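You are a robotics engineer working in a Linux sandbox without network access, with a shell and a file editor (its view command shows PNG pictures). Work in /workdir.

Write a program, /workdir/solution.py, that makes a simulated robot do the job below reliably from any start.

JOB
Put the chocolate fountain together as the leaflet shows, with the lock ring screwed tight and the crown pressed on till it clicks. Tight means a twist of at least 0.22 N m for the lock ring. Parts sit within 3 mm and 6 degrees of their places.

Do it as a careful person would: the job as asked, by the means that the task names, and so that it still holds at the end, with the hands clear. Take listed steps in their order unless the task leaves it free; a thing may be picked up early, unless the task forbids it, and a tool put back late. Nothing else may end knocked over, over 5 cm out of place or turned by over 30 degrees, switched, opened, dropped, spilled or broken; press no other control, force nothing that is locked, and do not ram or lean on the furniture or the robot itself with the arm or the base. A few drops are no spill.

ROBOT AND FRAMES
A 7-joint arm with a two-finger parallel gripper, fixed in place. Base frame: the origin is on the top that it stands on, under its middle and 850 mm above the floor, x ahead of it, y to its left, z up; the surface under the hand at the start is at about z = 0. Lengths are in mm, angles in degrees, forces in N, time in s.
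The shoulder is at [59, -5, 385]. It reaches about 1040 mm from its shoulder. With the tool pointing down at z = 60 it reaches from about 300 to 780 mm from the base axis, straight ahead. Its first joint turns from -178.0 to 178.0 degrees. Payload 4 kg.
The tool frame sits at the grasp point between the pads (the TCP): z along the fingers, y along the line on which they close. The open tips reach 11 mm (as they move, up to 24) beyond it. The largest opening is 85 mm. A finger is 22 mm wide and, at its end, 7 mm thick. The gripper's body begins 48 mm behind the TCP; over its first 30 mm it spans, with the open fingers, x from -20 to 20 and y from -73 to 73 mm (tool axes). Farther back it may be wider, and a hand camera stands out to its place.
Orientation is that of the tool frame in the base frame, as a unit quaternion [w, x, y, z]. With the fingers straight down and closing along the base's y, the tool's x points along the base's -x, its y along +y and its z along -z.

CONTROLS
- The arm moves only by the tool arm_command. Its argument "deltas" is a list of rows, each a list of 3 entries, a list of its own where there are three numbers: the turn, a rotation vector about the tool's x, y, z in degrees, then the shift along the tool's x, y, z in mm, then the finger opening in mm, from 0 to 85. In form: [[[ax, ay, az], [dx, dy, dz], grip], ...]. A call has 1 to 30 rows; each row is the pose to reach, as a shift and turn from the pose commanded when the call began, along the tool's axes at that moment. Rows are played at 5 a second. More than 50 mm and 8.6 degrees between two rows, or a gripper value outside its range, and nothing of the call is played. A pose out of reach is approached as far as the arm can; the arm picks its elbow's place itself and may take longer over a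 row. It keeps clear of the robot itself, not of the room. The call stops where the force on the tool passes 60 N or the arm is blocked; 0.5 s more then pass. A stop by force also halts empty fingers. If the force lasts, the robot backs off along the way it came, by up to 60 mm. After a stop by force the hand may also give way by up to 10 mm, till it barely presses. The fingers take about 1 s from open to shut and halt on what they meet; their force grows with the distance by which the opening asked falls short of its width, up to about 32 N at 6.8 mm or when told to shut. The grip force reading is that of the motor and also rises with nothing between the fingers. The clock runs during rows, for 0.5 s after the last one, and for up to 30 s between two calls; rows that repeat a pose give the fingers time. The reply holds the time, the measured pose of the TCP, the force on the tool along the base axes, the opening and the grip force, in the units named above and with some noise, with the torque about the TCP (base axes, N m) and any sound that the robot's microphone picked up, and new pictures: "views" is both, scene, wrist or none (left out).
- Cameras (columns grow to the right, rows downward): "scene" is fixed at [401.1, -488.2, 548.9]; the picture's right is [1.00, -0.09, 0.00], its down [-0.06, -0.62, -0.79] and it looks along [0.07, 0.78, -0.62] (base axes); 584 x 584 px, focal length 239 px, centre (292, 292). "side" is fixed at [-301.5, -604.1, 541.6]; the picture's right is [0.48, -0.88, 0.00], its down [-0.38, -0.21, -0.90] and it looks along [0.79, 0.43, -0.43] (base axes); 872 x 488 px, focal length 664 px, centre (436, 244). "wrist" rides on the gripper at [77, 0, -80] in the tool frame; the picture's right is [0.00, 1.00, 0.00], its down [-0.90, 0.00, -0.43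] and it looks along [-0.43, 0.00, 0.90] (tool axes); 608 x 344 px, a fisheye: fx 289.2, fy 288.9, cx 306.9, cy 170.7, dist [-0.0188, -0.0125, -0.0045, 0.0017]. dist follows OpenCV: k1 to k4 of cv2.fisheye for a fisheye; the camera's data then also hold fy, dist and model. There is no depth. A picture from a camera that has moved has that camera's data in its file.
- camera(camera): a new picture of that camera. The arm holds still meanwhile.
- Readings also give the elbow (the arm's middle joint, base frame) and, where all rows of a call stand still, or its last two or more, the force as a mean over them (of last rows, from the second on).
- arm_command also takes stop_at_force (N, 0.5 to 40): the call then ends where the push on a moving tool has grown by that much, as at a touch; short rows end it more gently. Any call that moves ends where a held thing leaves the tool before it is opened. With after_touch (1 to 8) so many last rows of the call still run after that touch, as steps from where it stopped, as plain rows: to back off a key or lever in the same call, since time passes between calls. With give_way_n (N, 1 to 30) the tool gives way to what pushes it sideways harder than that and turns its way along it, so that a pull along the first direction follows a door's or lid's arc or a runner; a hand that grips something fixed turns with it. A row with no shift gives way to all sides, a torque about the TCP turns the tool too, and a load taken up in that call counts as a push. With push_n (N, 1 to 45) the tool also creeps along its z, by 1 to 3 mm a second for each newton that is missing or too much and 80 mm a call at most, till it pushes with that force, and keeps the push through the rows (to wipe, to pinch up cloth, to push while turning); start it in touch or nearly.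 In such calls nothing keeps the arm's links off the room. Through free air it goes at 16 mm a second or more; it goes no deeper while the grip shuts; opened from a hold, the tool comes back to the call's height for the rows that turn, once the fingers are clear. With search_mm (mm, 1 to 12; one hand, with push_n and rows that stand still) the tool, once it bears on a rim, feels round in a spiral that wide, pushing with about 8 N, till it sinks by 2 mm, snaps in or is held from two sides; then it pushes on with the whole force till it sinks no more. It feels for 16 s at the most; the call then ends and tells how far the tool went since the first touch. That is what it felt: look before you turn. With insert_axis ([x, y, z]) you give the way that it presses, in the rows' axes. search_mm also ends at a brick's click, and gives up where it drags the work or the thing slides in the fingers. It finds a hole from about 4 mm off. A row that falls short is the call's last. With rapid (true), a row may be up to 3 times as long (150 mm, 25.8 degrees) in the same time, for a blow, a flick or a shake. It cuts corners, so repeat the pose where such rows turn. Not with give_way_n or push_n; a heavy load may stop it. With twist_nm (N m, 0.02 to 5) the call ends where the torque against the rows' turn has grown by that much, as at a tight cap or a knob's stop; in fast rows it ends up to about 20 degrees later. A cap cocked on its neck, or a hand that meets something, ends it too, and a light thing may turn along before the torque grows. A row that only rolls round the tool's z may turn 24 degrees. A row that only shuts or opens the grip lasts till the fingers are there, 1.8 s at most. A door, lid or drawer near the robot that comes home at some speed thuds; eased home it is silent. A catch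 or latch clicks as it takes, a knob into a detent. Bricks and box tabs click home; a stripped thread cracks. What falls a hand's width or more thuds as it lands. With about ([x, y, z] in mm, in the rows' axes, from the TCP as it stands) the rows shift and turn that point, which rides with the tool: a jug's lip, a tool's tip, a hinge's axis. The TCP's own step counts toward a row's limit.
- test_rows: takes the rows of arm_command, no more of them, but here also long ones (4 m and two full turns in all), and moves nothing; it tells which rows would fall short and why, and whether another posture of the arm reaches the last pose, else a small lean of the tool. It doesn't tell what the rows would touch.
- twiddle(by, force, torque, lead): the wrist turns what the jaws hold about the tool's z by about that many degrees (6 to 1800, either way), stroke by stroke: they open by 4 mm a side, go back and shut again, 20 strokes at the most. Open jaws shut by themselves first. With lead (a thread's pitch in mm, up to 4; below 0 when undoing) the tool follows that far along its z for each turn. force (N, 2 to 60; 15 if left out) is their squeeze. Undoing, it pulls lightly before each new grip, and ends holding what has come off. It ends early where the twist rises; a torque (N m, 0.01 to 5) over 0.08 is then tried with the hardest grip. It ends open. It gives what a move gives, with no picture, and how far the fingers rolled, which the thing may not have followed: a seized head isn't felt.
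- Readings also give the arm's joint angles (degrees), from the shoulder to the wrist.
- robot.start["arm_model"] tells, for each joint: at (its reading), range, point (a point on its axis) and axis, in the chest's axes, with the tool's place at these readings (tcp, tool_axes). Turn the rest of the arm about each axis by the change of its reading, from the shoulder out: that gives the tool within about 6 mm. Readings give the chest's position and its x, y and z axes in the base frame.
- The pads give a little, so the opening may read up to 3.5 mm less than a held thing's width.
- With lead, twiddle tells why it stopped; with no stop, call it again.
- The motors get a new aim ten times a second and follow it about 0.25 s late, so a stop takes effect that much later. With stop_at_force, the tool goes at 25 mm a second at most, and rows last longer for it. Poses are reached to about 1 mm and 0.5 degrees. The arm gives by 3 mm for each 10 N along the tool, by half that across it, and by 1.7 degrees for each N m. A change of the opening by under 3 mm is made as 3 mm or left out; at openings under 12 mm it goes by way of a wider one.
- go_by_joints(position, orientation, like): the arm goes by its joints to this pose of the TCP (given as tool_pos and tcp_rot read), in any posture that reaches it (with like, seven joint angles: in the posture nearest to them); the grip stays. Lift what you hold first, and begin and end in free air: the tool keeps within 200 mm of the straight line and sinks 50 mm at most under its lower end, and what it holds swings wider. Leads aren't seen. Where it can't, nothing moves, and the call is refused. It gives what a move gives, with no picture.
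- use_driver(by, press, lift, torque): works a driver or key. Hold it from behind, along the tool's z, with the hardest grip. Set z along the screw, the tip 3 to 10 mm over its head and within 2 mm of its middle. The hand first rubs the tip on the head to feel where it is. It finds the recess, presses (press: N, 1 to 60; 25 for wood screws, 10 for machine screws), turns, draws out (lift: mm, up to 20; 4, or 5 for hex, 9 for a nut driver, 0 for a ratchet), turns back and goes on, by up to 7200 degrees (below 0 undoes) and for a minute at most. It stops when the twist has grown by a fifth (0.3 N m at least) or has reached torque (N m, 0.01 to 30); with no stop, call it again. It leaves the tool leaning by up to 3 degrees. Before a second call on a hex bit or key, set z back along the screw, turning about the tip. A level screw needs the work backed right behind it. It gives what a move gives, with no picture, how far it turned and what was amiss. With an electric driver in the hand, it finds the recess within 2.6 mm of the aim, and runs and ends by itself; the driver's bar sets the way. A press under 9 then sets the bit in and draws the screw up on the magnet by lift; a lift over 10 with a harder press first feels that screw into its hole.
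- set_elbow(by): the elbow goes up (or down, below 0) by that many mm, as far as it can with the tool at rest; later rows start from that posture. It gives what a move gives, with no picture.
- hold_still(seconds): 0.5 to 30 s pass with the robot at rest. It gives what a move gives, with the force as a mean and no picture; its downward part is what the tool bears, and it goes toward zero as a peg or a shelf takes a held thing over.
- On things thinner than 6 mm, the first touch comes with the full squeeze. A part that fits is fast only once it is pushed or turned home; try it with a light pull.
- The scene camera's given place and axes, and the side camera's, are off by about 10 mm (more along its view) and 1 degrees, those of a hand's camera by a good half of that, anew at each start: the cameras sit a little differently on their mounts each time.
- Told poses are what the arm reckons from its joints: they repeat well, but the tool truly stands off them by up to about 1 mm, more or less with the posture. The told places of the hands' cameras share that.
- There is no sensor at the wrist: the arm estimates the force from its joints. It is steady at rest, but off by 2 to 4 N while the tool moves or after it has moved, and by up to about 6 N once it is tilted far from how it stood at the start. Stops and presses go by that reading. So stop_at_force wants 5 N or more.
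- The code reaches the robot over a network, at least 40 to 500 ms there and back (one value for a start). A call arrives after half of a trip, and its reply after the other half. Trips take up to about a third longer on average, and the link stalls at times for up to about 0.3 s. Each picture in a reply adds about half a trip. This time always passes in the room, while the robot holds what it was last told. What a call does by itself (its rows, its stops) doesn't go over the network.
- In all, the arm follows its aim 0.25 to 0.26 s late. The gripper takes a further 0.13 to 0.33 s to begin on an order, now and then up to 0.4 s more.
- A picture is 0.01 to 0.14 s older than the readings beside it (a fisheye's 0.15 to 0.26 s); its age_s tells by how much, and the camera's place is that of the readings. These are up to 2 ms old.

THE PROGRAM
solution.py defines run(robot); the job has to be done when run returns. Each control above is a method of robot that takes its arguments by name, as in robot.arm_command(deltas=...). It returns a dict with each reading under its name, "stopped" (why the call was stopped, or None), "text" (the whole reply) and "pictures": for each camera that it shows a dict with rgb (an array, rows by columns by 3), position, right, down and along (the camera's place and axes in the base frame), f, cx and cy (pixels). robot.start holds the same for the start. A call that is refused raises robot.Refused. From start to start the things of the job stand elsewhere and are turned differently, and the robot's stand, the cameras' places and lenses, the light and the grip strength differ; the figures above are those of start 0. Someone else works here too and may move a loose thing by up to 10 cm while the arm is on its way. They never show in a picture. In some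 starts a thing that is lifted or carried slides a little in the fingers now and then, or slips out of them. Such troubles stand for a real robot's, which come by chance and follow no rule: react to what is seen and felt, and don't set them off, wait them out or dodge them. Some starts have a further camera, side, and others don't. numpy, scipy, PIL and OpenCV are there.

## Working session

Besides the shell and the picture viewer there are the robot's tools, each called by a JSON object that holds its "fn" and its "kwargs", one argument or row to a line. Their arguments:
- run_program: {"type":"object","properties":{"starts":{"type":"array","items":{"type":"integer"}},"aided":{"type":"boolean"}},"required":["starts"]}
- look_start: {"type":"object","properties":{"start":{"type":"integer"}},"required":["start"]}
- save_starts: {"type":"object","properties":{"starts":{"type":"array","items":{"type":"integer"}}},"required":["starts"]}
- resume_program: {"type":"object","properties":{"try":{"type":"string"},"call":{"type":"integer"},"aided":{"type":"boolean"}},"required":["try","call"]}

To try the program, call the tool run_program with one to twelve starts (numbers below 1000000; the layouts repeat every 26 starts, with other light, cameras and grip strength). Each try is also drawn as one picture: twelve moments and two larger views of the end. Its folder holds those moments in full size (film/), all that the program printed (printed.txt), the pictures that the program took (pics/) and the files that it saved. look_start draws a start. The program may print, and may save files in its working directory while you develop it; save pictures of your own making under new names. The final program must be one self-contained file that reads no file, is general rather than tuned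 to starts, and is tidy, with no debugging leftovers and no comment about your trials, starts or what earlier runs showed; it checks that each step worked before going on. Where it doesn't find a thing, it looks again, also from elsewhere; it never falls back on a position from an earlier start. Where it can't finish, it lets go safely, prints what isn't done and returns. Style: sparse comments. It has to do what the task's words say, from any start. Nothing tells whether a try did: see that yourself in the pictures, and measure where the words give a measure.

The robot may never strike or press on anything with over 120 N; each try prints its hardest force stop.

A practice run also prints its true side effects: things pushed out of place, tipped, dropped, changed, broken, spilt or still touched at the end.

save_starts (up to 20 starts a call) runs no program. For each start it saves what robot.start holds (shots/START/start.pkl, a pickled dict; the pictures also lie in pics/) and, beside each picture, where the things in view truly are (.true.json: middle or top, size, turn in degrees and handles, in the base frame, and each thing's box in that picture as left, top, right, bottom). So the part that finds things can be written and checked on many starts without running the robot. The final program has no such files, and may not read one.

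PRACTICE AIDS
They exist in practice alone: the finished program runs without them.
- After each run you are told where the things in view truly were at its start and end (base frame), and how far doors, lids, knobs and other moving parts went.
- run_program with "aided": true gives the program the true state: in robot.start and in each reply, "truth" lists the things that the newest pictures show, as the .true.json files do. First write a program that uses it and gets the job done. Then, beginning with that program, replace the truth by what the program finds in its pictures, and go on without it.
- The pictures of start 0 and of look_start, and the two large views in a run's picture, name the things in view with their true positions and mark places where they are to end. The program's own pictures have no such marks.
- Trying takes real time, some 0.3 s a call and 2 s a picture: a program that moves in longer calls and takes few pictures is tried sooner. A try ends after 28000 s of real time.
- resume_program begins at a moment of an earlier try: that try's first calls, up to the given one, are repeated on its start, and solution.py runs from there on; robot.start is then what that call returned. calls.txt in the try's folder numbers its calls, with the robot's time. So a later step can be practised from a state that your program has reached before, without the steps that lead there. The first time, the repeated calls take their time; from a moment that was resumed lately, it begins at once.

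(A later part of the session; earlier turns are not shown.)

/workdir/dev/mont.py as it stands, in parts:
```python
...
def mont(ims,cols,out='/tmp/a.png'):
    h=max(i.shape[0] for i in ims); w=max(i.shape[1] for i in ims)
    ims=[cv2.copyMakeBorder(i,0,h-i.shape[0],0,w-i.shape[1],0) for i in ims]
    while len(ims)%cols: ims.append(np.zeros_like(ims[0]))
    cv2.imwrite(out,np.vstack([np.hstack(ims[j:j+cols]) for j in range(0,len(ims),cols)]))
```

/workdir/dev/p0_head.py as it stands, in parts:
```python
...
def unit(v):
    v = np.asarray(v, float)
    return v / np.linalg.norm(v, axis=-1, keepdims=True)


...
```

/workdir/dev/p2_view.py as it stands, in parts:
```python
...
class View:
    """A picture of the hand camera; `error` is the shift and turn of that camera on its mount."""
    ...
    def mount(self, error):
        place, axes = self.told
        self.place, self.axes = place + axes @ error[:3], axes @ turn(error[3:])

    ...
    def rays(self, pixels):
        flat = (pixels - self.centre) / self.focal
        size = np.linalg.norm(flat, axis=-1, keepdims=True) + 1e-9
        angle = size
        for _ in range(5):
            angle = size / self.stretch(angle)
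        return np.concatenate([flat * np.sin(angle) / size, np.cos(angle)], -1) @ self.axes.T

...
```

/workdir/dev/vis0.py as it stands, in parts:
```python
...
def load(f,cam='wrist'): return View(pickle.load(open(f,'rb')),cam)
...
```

```bash
cd /workdir; ls; ls dev runs; cat dev/p0_head.py dev/p2_view.py
```

```text
dev
pics
runs
shots
solution.py
start0
dev:
base0.py
ex1.py
ex10.py
ex2.py
ex3.py
ex4.py
ex5.py
ex6.py
ex7.py
ex8.py
ex9.py
mont.py
p0_head.py
p2_view.py
vis0.py

runs:
003_start0
004_start0
005_start0
006_start0
007_start0
008_start0
009_start0
010_start0
011_start0
012_start0
013_start0
014_start0
015_start0
016_start0
017_start0
017_start13
017_start2
018_start13
"""Builds the chocolate fountain: basin, lock ring, auger, column, three tiers, crown.

All parts are solids of revolution. They are found and measured with the hand camera,
by their edges; lengths are in mm and angles in degrees.
"""
import math
from collections import namedtuple

import cv2
import numpy as np
from scipy.optimize import least_squares
from scipy.spatial.transform import Rotation

UP = np.array([0.0, 0.0, 1.0])
CAMERA_AT = np.array([77.0, 0.0, -80.0])
CAMERA_AXIS = np.array([-0.43, 0.0, 0.903])


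class Trouble(Exception):
    """A step did not work; it may be tried again."""


def unit(v):
    v = np.asarray(v, float)
    return v / np.linalg.norm(v, axis=-1, keepdims=True)


def turn(vector):
    return cv2.Rodrigues(np.radians(np.asarray(vector, float)))[0]


def turn_of(matrix):
    return Rotation.from_matrix(matrix).as_rotvec(degrees=True)


def level(angle):
    return np.array([math.cos(math.radians(angle)), math.sin(math.radians(angle)), 0.0])


def upright(axis):
    """The shortest turn that takes the vertical to this axis."""
    side = np.cross(UP, axis)
    size = np.linalg.norm(side)
    return turn(side / size * math.degrees(math.atan2(size, axis[2]))) if size > 1e-9 else np.eye(3)


def lean_of(axis):
    return math.degrees(math.acos(min(1.0, max(-1.0, axis[2]))))


def hand_frame(heading, lean=0.0, roll=0.0):
    """Fingers down and leaning toward the heading, on which side the camera is."""
    return turn(UP * heading) @ turn([0, -lean, 0]) @ np.diag([1.0, -1.0, -1.0]) @ turn([roll, 0, 0])


def tip_length(gap):
    """How far the finger tips reach beyond the TCP at this opening."""
    return 24.2 - 55.0 * (1 - math.sqrt(1 - ((gap / 2 - 5) / 57) ** 2))


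def pose_of(reading):
    w, x, y, z = reading["tcp_rot"]
    return np.array(reading["tool_pos"], float), Rotation.from_quat([x, y, z, w]).as_matrix()


# ---------------------------------------------------------------- pictures

def corners(xs, ys, zs):
    return np.array([[x, y, z] for x in xs for y in ys for z in zs], float)


def finger_blocks(gap):
    """Convex pieces of both fingers, as points in the tool frame."""
    g, tip = gap / 2, tip_length(gap)
    pad = corners((-11, 11), (g, g + 7.5), (tip - 38, tip))
    back = np.vstack([corners((-11, 11), (g + 3, g + 9), (tip - 16,)),
                      corners((-14, 14), (g + 1, g + 21), (tip - 42, tip - 52))])
    link = np.vstack([corners((-20, 20), (g + 3, g + 21), (tip - 39, tip - 50)),
                      corners((-20, 20), (8, 0.35 * g + 58), (-78,)),
                      corners((-20, 20), (0.6 * g + 48,), (tip - 54,))])
    return [piece * [1, side, 1] for piece in (pad, back, link) for side in (1, -1)]


class View:
    """A picture of the hand camera; `error` is the shift and turn of that camera on its mount."""

    def __init__(self, reading, error):
        picture = reading["pictures"]["wrist"]
        self.rgb = picture["rgb"]
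        self.colour = cv2.GaussianBlur(self.rgb.astype(np.float32), (0, 0), 0.7)
        self.focal = np.array([picture["f"], picture["fy"]])
        self.centre = np.array([picture["cx"], picture["cy"]])
        self.dist = picture["dist"]
        u, _, vt = np.linalg.svd(np.array([picture["right"], picture["down"], picture["along"]]).T)
        self.told = np.array(picture["position"], float), u @ vt
        self.tool = pose_of(reading)
        self.gap = reading["finger_gap"]
        self.mount(error)
        self.free = self.uncovered()

    def mount(self, error):
        place, axes = self.told
        self.place, self.axes = place + axes @ error[:3], axes @ turn(error[3:])

    def stretch(self, angle):
        square, k = angle * angle, self.dist
        return 1 + square * (k[0] + square * (k[1] + square * (k[2] + square * k[3])))

    def project(self, points):
        local = (points - self.place) @ self.axes
        off = np.hypot(local[..., 0], local[..., 1]) + 1e-9
        angle = np.minimum(np.arctan2(off, local[..., 2]), 1.5)
        return local[..., :2] * (angle * self.stretch(angle) / off)[..., None] * self.focal + self.centre

    def rays(self, pixels):
        flat = (pixels - self.centre) / self.focal
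        size = np.linalg.norm(flat, axis=-1, keepdims=True) + 1e-9
        angle = size
        for _ in range(5):
            angle = size / self.stretch(angle)
        return np.concatenate([flat * np.sin(angle) / size, np.cos(angle)], -1) @ self.axes.T

    def uncovered(self):
        free = np.zeros(self.rgb.shape[:2], np.uint8)
        cv2.circle(free, tuple(int(v) for v in self.centre), int(0.99 * self.focal[0]), 1, -1)
        free[[0, -1]] = 0
        place, axes = self.tool
        for block in finger_blocks(self.gap):
            between = np.concatenate([block[:, None] * s + block[None] * (1 - s) for s in (0.25, 0.5)])
            pixels = self.project(between.reshape(-1, 3) @ axes.T + place)
            cv2.fillConvexPoly(free, cv2.convexHull(np.round(pixels).astype(np.int32)), 0)
        return cv2.erode(free, np.ones((5, 5), np.uint8))

    def sample(self, image, pixels, method=cv2.INTER_LINEAR):
        grid = pixels.reshape(-1, pixels.shape[-2], 2).astype(np.float32)
        values = cv2.remap(image, grid[..., 0], grid[..., 1], method)
        return values.reshape(pixels.shape[:-1] + image.shape[2:])

    def shows(self, pixels):
        return self.sample(self.free, pixels, cv2.INTER_NEAREST) > 0
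```

```bash
cd /workdir; cat dev/base0.py dev/vis0.py dev/mont.py dev/ex9.py
```

```text
import math, time, pickle
import numpy as np, cv2
from scipy.spatial.transform import Rotation as Rot

CAM_P = np.array([77.,0,-80])
def unit(v):
    v=np.asarray(v,float); return v/np.linalg.norm(v)
def q2R(q): return Rot.from_quat([q[1],q[2],q[3],q[0]]).as_matrix()
def R2q(R):
    x,y,z,w=Rot.from_matrix(R).as_quat(); return [float(w),float(x),float(y),float(z)]
def frame(z,x):
    z=unit(z); x=np.asarray(x,float); x=unit(x-z*(x@z)); return np.column_stack([x,np.cross(z,x),z])
def down(yaw,tilt=0):
    """fingers down, leaning by tilt toward heading yaw; camera on the side opposite to the heading"""
    a=math.radians(yaw); t=math.radians(tilt)
    h=np.array([math.cos(a),math.sin(a),0])
    return frame(h*math.sin(t)+np.array([0,0,-math.cos(t)]), -h*math.cos(t)+np.array([0,0,-math.sin(t)]))
class Arm:
    def __init__(s,robot):
        s.r=robot; s.last=robot.start; s.sync(); s.grip=min(85,s.last['finger_gap']); s.n=0
    def sync(s):
        s.p=np.array(s.last['tool_pos'],float); s.R=q2R(s.last['tcp_rot'])
    def rows(s,poses,**kw):
        d=[[Rot.from_matrix(s.R.T@R).as_rotvec(degrees=True).tolist(),(s.R.T@(p-s.p)).tolist(),float(g)] for p,R,g in poses]
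        s.last=s.r.arm_command(deltas=d,**kw)
        s.p,s.R,s.grip=poses[-1]
        if s.last['stopped']:
            s.sync()
        return s.last
    def move(s,p=None,R=None,g=None,step=40,astep=8,**kw):
        p=s.p if p is None else np.array(p,float); R=s.R if R is None else R; g=s.grip if g is None else g
        rv=Rot.from_matrix(s.R.T@R).as_rotvec()
        n=max(1,int(np.ceil(max(np.linalg.norm(p-s.p)/step,np.degrees(np.linalg.norm(rv))/astep))))
        P=[(s.p+(p-s.p)*k/n, s.R@Rot.from_rotvec(rv*k/n).as_matrix(), g) for k in range(1,n+1)]
        for i in range(0,n,30):
            r=s.rows(P[i:i+30],**kw)
            if r['stopped']: break
        return r
    def joints(s,p,R,like=None):
        kw={} if like is None else {'like':like}
        s.last=s.r.go_by_joints(position=[float(v) for v in p],orientation=R2q(R),**kw); s.sync(); return s.last
    def pic(s,name,cam='wrist'):
        r=s.r.camera(camera=cam); P=r['pictures'][cam]
        r={**s.last,**r}; pickle.dump(r,open(f'{name}.pkl','wb'))
        cv2.imwrite(f'{name}.png',P['rgb'][...,::-1]); return r
    def view(s,target,dist,R):
        """pose that puts target on the camera's axis"""
        ax=R@np.array([-0.43,0,0.903])
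        return np.array(target,float)-ax*dist-R@CAM_P

class Kin:
    def __init__(s,start):
        m=start['arm_model']; C=np.array(start['chest axes'],float).T; c=np.array(start['chest position'],float)
        s.at=np.array(m['at'],float); s.rng=np.array(m['range'],float)
        s.pt=np.array(m['point'])@C.T+c; s.ax=np.array([unit(C@a) for a in m['axis']])
        s.tcp=C@np.array(m['tcp'])+c; s.R0=C@np.array(m['tool_axes']).T
    def fk(s,q):
        R=np.eye(3); t=np.zeros(3); pts=[]; axs=[]
        for i in range(7):
            p=R@s.pt[i]+t; a=R@s.ax[i]; pts.append(p); axs.append(a)
            Q=cv2.Rodrigues(a*math.radians(q[i]-s.at[i]))[0]
            R=Q@R; t=Q@(t-p)+p
        return R@s.tcp+t, R@s.R0, np.array(pts), np.array(axs)
    def ik(s,p,R,q3=0.,flip=False):
        L1,L2,L3=420.8,314.3,309.5
        w=np.array(p,float)-R[:,2]*L3-np.array([60,0,384.8]); d=np.linalg.norm(w)
        c=(d*d-L1*L1-L2*L2)/(2*L1*L2)
        if abs(c)>1: return None
        q4=math.acos(c); t=math.radians(q3)
        v=np.array([L2*math.sin(q4)*math.cos(t),-L2*math.sin(q4)*math.sin(t),L1+L2*c])
        X=w[0]**2+w[1]**2-v[1]**2
        if X<0: return None
        X=math.sqrt(X); q2=math.atan2(X,w[2])-math.atan2(v[0],v[2]); q1=math.atan2(w[1],w[0])-math.atan2(v[1],X)
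        A=(Rot.from_euler('ZYZ',[q1,q2,-t])*Rot.from_euler('Y',q4)).as_matrix()
        a,b,c=Rot.from_matrix(A.T@R@np.diag([-1,-1,1])).as_euler('ZYZ')
        if flip: a,b,c=a+math.pi,-b,c+math.pi
        q=np.degrees([q1,q2,t,q4,-a,b,-c]); return (q+180)%360-180
    def natural(s,p,R):
        best=None
        for q3 in range(-60,61,10):
            q=s.ik(p,R,q3)
            if q is None: continue
            m=min((q-s.rng[:,0]).min(),(s.rng[:,1]-q).min())
            c=abs(q3)*0.1-min(m,25)
            if m>2 and (best is None or c<best[0]): best=(c,q)
        return None if best is None else best[1]

def brief(r,tag=''):
    extra=[l for l in r['text'].split('\n') if l.split(':')[0] not in ('time','tool_pos','tcp_rot','contact_force','torque','finger_gap','grip_force','joint angles','elbow','chest position','chest axes')]
    print(tag,'t',r['time'],'p',r['tool_pos'],'F',r['contact_force'],'T',r['torque'],'gap',r['finger_gap'],r['grip_force'],' | '.join(e for e in extra if 'joints allow' not in e)[:260])
def truth(robot,name):
    for cam in ('side','scene','wrist'):
        for t in robot.camera(camera=cam).get('truth',[]):
            if name in t['name']: print('   ',t['name'],t['centre'],'yaw',t['yaw'],'tilt',t['tilt'],t['foot_top_z']); return t
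Z=np.array([0,0,1.])
def tip(w): return 24.2-57*(1-math.sqrt(1-((w/2-5)/57)**2))
def _goto(a,p,R=None,g=None):
    a.sync()
    for _ in range(2): a.move(p,R,g); a.sync()
    return a.last
Arm.goto=_goto
import glob, os, sys
sys.path.insert(0,'/workdir/dev')
exec(open('/workdir/dev/base0.py').read())
from mont import mont
from scipy.optimize import least_squares
np.set_printoptions(suppress=True,precision=2,linewidth=170)
class View:
    def __init__(s,r,cam='wrist'):
        P=r['pictures'][cam]; s.P=P; s.rgb=P['rgb']; s.r=r
        s.c0=np.array(P['position'],float); M=np.array([P['right'],P['down'],P['along']]).T
        u,_,vt=np.linalg.svd(M); s.R0=u@vt
        s.f=np.array([P['f'],P.get('fy',P['f'])]); s.cc=np.array([P['cx'],P['cy']]); s.k=P.get('dist')
    def pose(s,cal):
        return s.c0+s.R0@cal[:3], s.R0@Rot.from_rotvec(np.radians(cal[3:6])).as_matrix()
    def proj(s,X,cal):
        c,R=s.pose(cal); Y=(np.asarray(X,float)-c)@R
        r=np.hypot(Y[...,0],Y[...,1])+1e-9
        if s.k is None: return Y[...,:2]/Y[...,2:]*s.f+s.cc
        t=np.arctan2(r,Y[...,2]); t2=t*t; k=s.k
        d=t*(1+t2*(k[0]+t2*(k[1]+t2*(k[2]+t2*k[3]))))
        fs=1+(cal[6] if len(cal)>6 else 0)/100
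        return Y[...,:2]*(d/r)[...,None]*s.f*fs+s.cc
    def ray(s,uv,cal):
        c,R=s.pose(cal); fs=1+(cal[6] if len(cal)>6 else 0)/100
        m=(np.asarray(uv,float)-s.cc)/s.f/fs; d=np.hypot(m[...,0],m[...,1])+1e-9; t=d.copy(); k=s.k
        for _ in range(8):
            t2=t*t; t=d/(1+t2*(k[0]+t2*(k[1]+t2*(k[2]+t2*k[3]))))
        return c,np.concatenate([m*(np.sin(t)/d)[...,None],np.cos(t)[...,None]],-1)@R.T
    def plane(s,cal,o,ex,ey,w,h,sc):
        u,v=np.meshgrid((np.arange(int(w*sc))-int(w*sc)//2)/sc,(np.arange(int(h*sc))-int(h*sc)//2)/sc)
        X=np.array(o,float)+u[...,None]*np.array(ex,float)+v[...,None]*np.array(ey,float)
        uv=s.proj(X,cal).astype(np.float32)
        return cv2.remap(np.ascontiguousarray(s.rgb[...,::-1]),uv[...,0],uv[...,1],cv2.INTER_CUBIC)
def load(f,cam='wrist'): return View(pickle.load(open(f,'rb')),cam)
def rz_map(V,cal,c,rs,zs,n=90):
    """mean unsigned and signed edge response for circles (r,z) about the axis at c"""
    a=np.linspace(0,2*np.pi,n,endpoint=False); e=np.stack([np.cos(a),np.sin(a),0*a],-1)
    S=np.zeros((len(V),len(zs),len(rs)))
    for k,v in enumerate(V):
        g=np.log(cv2.GaussianBlur(v.rgb.astype(np.float32).mean(2),(0,0),0.8)+15)
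        gx=cv2.Sobel(g,cv2.CV_32F,1,0)/8; gy=cv2.Sobel(g,cv2.CV_32F,0,1)/8
        for i,z in enumerate(zs):
            X=np.array([c[0],c[1],z])+rs[:,None,None]*e; uv=v.proj(X,cal).astype(np.float32)
            t=np.roll(uv,-1,1)-np.roll(uv,1,1); t/=np.linalg.norm(t,axis=-1,keepdims=True)
            a_=cv2.remap(gx,uv[...,0],uv[...,1],1); b_=cv2.remap(gy,uv[...,0],uv[...,1],1)
            gn=a_*t[...,1]-b_*t[...,0]; gt=a_*t[...,0]+b_*t[...,1]
            S[k,i]=((gn**2-gt**2)/(np.hypot(gn,gt)+0.01)).clip(-0.08,0.08).mean(1)
    return S
def peaks(S,rs,zs,n=8):
    from scipy.ndimage import maximum_filter
    m=(S==maximum_filter(S,size=(13,5))); I=np.argwhere(m); I=I[np.argsort(-S[m])][:n]
    return [(round(float(rs[j]),1),round(float(zs[i]),1),round(float(S[i,j])*1000)) for i,j in I]
def profile(v,cal,c,rmax,z0,z1,sc,grid=10,gamma=0.7):
    d=np.array([c[0],c[1],0])-v.pose(cal)[0]; d[2]=0; d=unit(d); ex=np.array([d[1],-d[0],0])
    im=v.plane(cal,[c[0],c[1],(z0+z1)/2],ex,[0,0,-1],2*rmax,z1-z0,sc)
    im=(255*(im/255.)**gamma).astype(np.uint8); h,w=im.shape[:2]
    for z in range(int(np.ceil(z0/grid))*grid,int(z1),grid):
        y=int(h//2-(z-(z0+z1)/2)*sc); cv2.putText(im,str(z),(0,y+4),0,0.4,(0,255,255))
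        for r in range(-int(rmax//grid)*grid,int(rmax),grid): cv2.circle(im,(int(w//2+r*sc),y),1,(0,0,255) if r else (0,255,0),-1)
    for r in range(-int(rmax//grid)*grid,int(rmax),grid): cv2.putText(im,str(abs(r)),(int(w//2+r*sc)-8,12),0,0.4,(0,255,255))
    return im
import cv2, numpy as np, sys
def mont(ims,cols,out='/tmp/a.png'):
    h=max(i.shape[0] for i in ims); w=max(i.shape[1] for i in ims)
    ims=[cv2.copyMakeBorder(i,0,h-i.shape[0],0,w-i.shape[1],0) for i in ims]
    while len(ims)%cols: ims.append(np.zeros_like(ims[0]))
    cv2.imwrite(out,np.vstack([np.hstack(ims[j:j+cols]) for j in range(0,len(ims),cols)]))
def run(robot):
    a=Arm(robot); K=Kin(robot.start)
    a.move([a.p[0],a.p[1],400])
    S=[(az,320,15) for az in (-80,-48,-16,16,48,80)]+[(az,620,40) for az in (40,20,0,-20,-40)]
    out=[]
    for k,(az,r,t) in enumerate(S):
        p=np.array([60+r*math.cos(math.radians(az)),r*math.sin(math.radians(az)),390]); R=down(az+180,-t)
        if k==0: a.joints(p,R,like=K.ik(p,R).tolist())
        else: a.move(p,R,85)
        r=robot.arm_command(deltas=[[[0,0,0],[0,0,0],85]]*2,views='wrist'); a.last=r; a.sync(); out.append(r)
    pickle.dump(dict(start=robot.start,views=out),open('survey.pkl','wb'))
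```

```bash
cd /workdir; python3 - <<'E'
import pickle,sys
sys.path.insert(0,'dev')
from mont import mont
S=pickle.load(open('runs/017_start0/survey.pkl','rb'))
mont([v['pictures']['wrist']['rgb'][...,::-1].copy() for v in S['views']],3)
print(S['views'][0]['text'])
print(S['views'][0].keys(), S['start'].keys())
print({k:v for k,v in S['views'][0]['pictures']['wrist'].items() if k!='rgb'})
print(S['start']['arm_model'])
print(S['views'][3]['truth'])
E
```

```text
time: 10.1
tool_pos: [115.9, -315.1, 389.9]
tcp_rot: [0.081, 0.76, -0.637, 0.1]
contact_force: [1.7, 0.1, 0.2]
mean force: [1.72, 0.1, 0.18]
torque: [0.11, 0.06, -0.08]
finger_gap: 85.2
grip_force: 0.2
joint angles: [-78.1, -7.3, 2.1, 118.4, 0.0, 54.0, 0.3]
elbow: [44.0, 51.0, 801.8]
joints allow a turn about the tool's z of: [180.0, -30.0]
chest position: [0.0, 0.0, 384.8]
chest axes: [[1.0, 0.0, 0.0], [0.0, 1.0, 0.0], [0.0, 0.0, 1.0]]
dict_keys(['stopped', 'text', 'time', 'tool_pos', 'tcp_rot', 'contact_force', 'mean force', 'torque', 'finger_gap', 'grip_force', 'joint angles', 'elbow', "joints allow a turn about the tool's z of", 'chest position', 'chest axes', 'truth', 'pictures']) dict_keys(['stopped', 'text', 'time', 'tool_pos', 'tcp_rot', 'contact_force', 'torque', 'finger_gap', 'grip_force', 'joint angles', 'elbow', 'chest position', 'chest axes', 'truth', 'pictures', 'arm_model'])
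{'position': array([ 124.5, -368.2,  487.3]), 'right': array([-0.9845, -0.1755, -0.0031]), 'down': array([-0.173 ,  0.9671,  0.1864]), 'along': array([-0.0297,  0.1841, -0.9825]), 'f': 289.2, 'cx': 306.9, 'cy': 170.7, 'fy': 288.9, 'dist': array([-0.0188, -0.0125, -0.0045,  0.0017]), 'model': 'fisheye', 'age_s': 0.172}
{'at': [-8.86, 28.2, -47.17, 85.12, 21.13, 75.83, 139.91], 'range': [[-175.0, 175.0], [-126.0, 126.0], [-175.0, 175.0], [2.0, 145.0], [-175.0, 175.0], [-117.0, 117.0], [-175.0, 175.0]], 'point': [[60.0, 0.0, -128.3], [59.2, -5.3, 0.0], [156.4, -26.9, 185.4], [251.3, -37.3, 373.0], [402.5, 97.6, 324.2], [481.0, 163.8, 298.2], [481.2, 163.5, 130.7]], 'axis': [[0.0, 0.0, 1.0], [0.1541, 0.9881, 0.0], [-0.467, 0.0728, -0.8813], [-0.5339, 0.7713, 0.3466], [-0.7421, -0.6238, 0.2451], [-0.6441, 0.765, -0.0031], [-0.0018, 0.0026, 1.0]], 'slides': [False, False, False, False, False, False, False], 'tcp': [481.5, 163.2, -11.3], 'tool_axes': [[-1.0, -0.0002, -0.0018], [-0.0002, 1.0, -0.0026], [0.0018, -0.0026, -1.0]]}
[{'name': 'fountain base', 'centre': [436.0, -216.0, 48.0], 'size': [146.0, 154.0, 95.0], 'yaw': -3.0, 'tilt': 0, 'foot_top_z': [0.0, 95.0]}, {'name': 'fountain basin', 'centre': [244.0, -194.0, 18.0], 'size': [182.0, 182.0, 36.0], 'yaw': 3.0, 'tilt': 0, 'foot_top_z': [0.0, 36.0]}, {'name': 'fountain auger', 'centre': [100.0, -263.0, 78.0], 'size': [24.0, 24.0, 140.0], 'yaw': 0.0, 'tilt': 0, 'foot_top_z': [8.0, 148.0]}, {'name': 'fountain column', 'centre': [100.0, -173.0, 80.0], 'size': [50.0, 50.0, 144.0], 'yaw': 0.0, 'tilt': 0, 'foot_top_z': [8.0, 152.0]}, {'name': 'large fountain tier', 'centre': [623.0, -203.0, 18.0], 'size': [124.0, 124.0, 32.0], 'yaw': 5.0, 'tilt': 0, 'foot_top_z': [2.0, 34.0]}, {'name': 'medium fountain tier', 'centre': [796.0, -299.0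, 16.0], 'size': [100.0, 100.0, 29.0], 'yaw': 49.0, 'tilt': 2, 'foot_top_z': [0.0, 32.0]}, {'name': 'small fountain tier', 'centre': [712.0, 51.0, 14.0], 'size': [76.0, 76.0, 27.0], 'yaw': 169.0, 'tilt': 0, 'foot_top_z': [0.0, 27.0]}, {'name': 'lock ring', 'centre': [533.0, -74.0, 8.0], 'size': [58.0, 58.0, 14.0], 'yaw': -160.0, 'tilt': 3, 'foot_top_z': [-1.0, 17.0]}, {'name': 'fountain crown', 'centre': [767.0, -184.0, 12.0], 'size': [48.0, 48.0, 20.0], 'yaw': -83.0, 'tilt': 0, 'foot_top_z': [2.0, 22.0]}, {'name': 'fountain leaflet', 'centre': [392.0, 107.0, 133.0], 'size': [420.0, 193.0, 265.0], 'yaw': 0.0, 'tilt': 0, 'foot_top_z': [0.0, 265.0]}]
```

View /tmp/a.png

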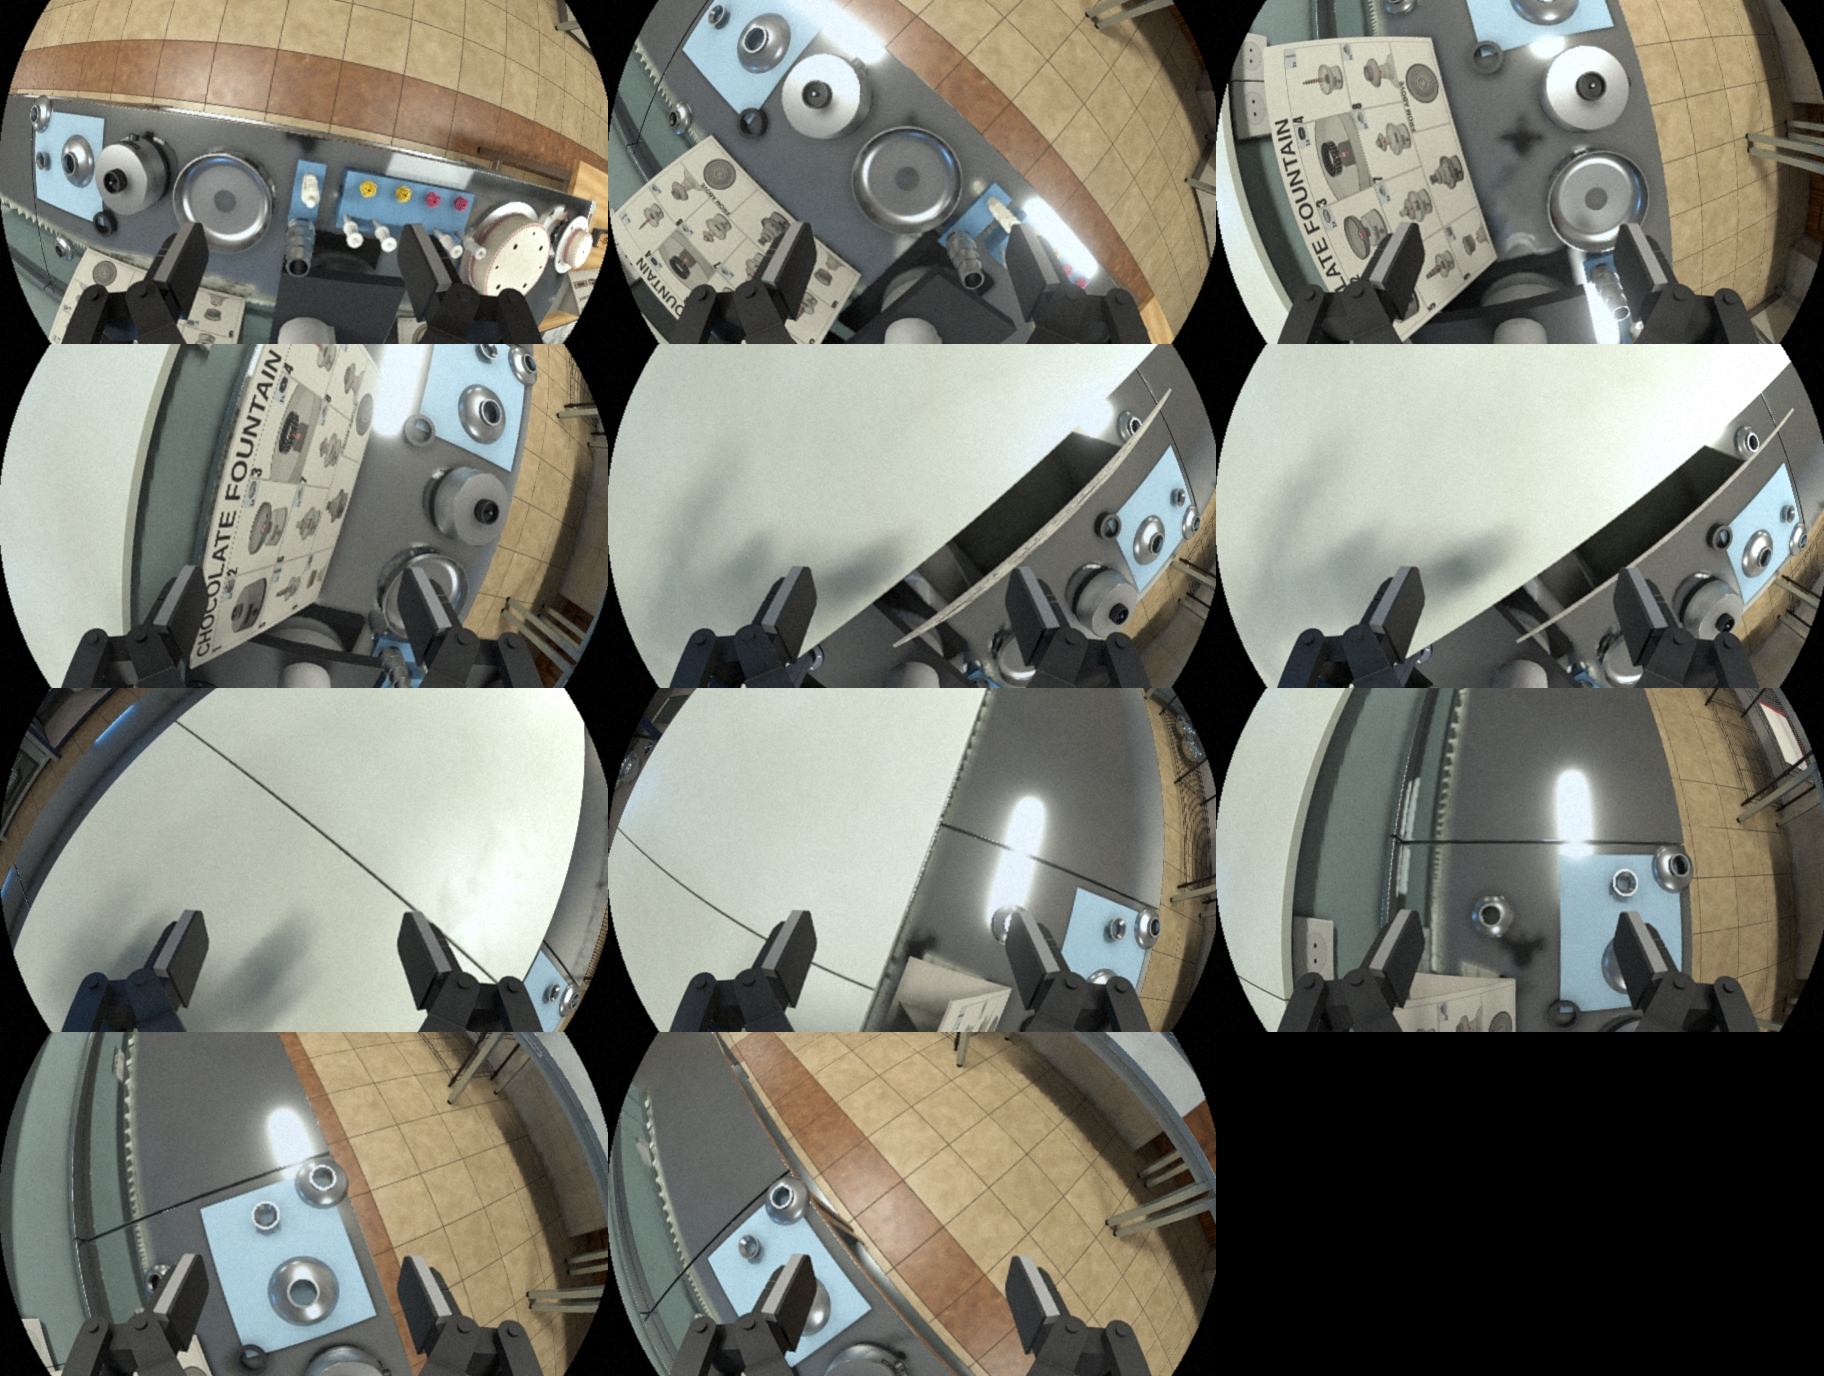

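```bash
cd /workdir; cat > dev/p3_calib.py <<'E'


def match(a, b, slack):
    """Pixels in two views that look alike and lie on rays which meet within `slack` pixels."""
    (pixels_a, looks_a), (pixels_b, looks_b) = a.features, b.features
    if min(len(pixels_a), len(pixels_b)) < 8:
        return np.zeros((0, 2)), np.zeros((0, 2))
    unlike = np.sqrt(np.maximum(2 - 2 * looks_a @ looks_b.T, 0))
    rays_a, rays_b, line = a.rays(pixels_a), b.rays(pixels_b), unit(b.place - a.place)
    apart = np.abs(unit(np.cross(line, rays_a)) @ rays_b.T) * a.focal[0]
    unlike[(apart > slack) | ((rays_a @ line)[:, None] < rays_b @ line)] = 0.75
    best = unlike.argmin(1)
    first, second = np.partition(unlike, 1, axis=1)[:, :2].T
    good = (first < 0.75 * second) & (unlike.argmin(0)[best] == np.arange(len(best)))
    return pixels_a[good], pixels_b[best[good]]


def pairs_of(views, slack):
    near = [(a, b) for i, a in enumerate(views) for b in views[:i] if 25 < np.linalg.norm(a.place - b.place) < 480]
    return [pair for pair in ((a, b, *match(a, b, slack)) for a, b in near) if len(pair[2]) >= 5]


def ray_misses(a, b, pixels_a, pixels_b):
    rays_a, rays_b, line = a.rays(pixels_a), b.rays(pixels_b), unit(b.place - a.place)
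    spread = np.sqrt(2 - (rays_a @ line) ** 2 - (rays_b @ line) ** 2)
    return np.cross(rays_a, rays_b) @ line / spread * a.focal[0]


def calibrate(views, error):
    """The shift and turn of the camera on its mount that makes the views agree."""
    expected = np.array([5, 5, 7, 1, 1, 1.0])
    for slack, scale in ((14, 1.5), (4, 0.35)):
        pairs = pairs_of(views, slack)

        def misses(guess):
            for view in views:
                view.mount(guess)
            return np.concatenate([ray_misses(*pair) for pair in pairs] + [0.35 * guess / expected])

        error = least_squares(misses, error, loss="cauchy", f_scale=scale, x_scale=expected).x
        misses(error)
    return error
E
python3 - <<'E'
import re
s=open('/workdir/dev/p2_view.py').read()
s+='''
    @cached_property
    def features(self):
        grey = cv2.cvtColor(self.rgb, cv2.COLOR_RGB2GRAY)
        finder = cv2.SIFT_create(1500, contrastThreshold=0.02, enable_precise_upscale=True)
        spots, looks = finder.detectAndCompute(grey, cv2.erode(self.free, np.ones((7, 7), np.uint8)))
        if not spots:
            return np.zeros((0, 2)), np.zeros((0, 128))
        return np.array([spot.pt for spot in spots]), unit(np.sqrt(looks + 1e-6))
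'''
open('/workdir/dev/p2_view.py','w').write(s)
s=open('/workdir/dev/p0_head.py').read()
s=s.replace('from collections import namedtuple\n','from collections import namedtuple\nfrom functools import cached_property\n')
open('/workdir/dev/p0_head.py','w').write(s)
E
cat > dev/lib.py <<'E'
import sys, glob, pickle, time, os
sys.path.insert(0,'/workdir/dev')
from mont import mont
for _f in sorted(glob.glob('/workdir/dev/p[0-9]*_*.py')):
    exec(compile(open(_f).read(),_f,'exec'))
np.set_printoptions(suppress=True,precision=2,linewidth=170)
def ld(f): return pickle.load(open(f,'rb'))
E
cat > /tmp/t.py <<'E'
exec(open('/workdir/dev/lib.py').read())
for s in (0,2,13):
    S=ld(f'/workdir/runs/017_start{s}/survey.pkl'); t=time.time()
    V=[View(r,np.zeros(6)) for r in S['views']]
    e=calibrate(V,np.zeros(6)); P=pairs_of(V,4); m=np.concatenate([ray_misses(*p) for p in P])
    print(s,e,len(P),len(m),np.median(abs(m)),time.time()-t)
    if s==13:
        C=ld('/workdir/runs/018_start13/close.pkl')
        W=[View(r,e) for k in C for r in C[k]]
        print({k:len(C[k]) for k in C})
        t=time.time(); print(calibrate(W,e),time.time()-t); print(calibrate(W+V,e))
E
python3 /tmp/t.py
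```

```text
0 [  0.5    4.43 -10.92  -0.47   0.3   -0.27] 31 1629 0.4845172678451517 2.1864616870880127
2 [ -5.36  -0.19 -13.83   0.07  -0.26  -0.43] 30 1670 0.3618609785147716 2.161592960357666
13 [ -5.8   10.22 -10.5   -0.28   0.03   0.11] 29 1408 0.46024790654176234 2.0916616916656494
{'large fountain tier': 6, 'medium fountain tier': 5, 'small fountain tier': 4, 'lock ring': 6, 'fountain crown': 4, 'fountain base': 5}
[-5.94  5.13 -0.84 -0.21  0.01  0.03] 14.565047979354858
[-5.99  4.61 -0.16 -0.22  0.02  0.06]
```

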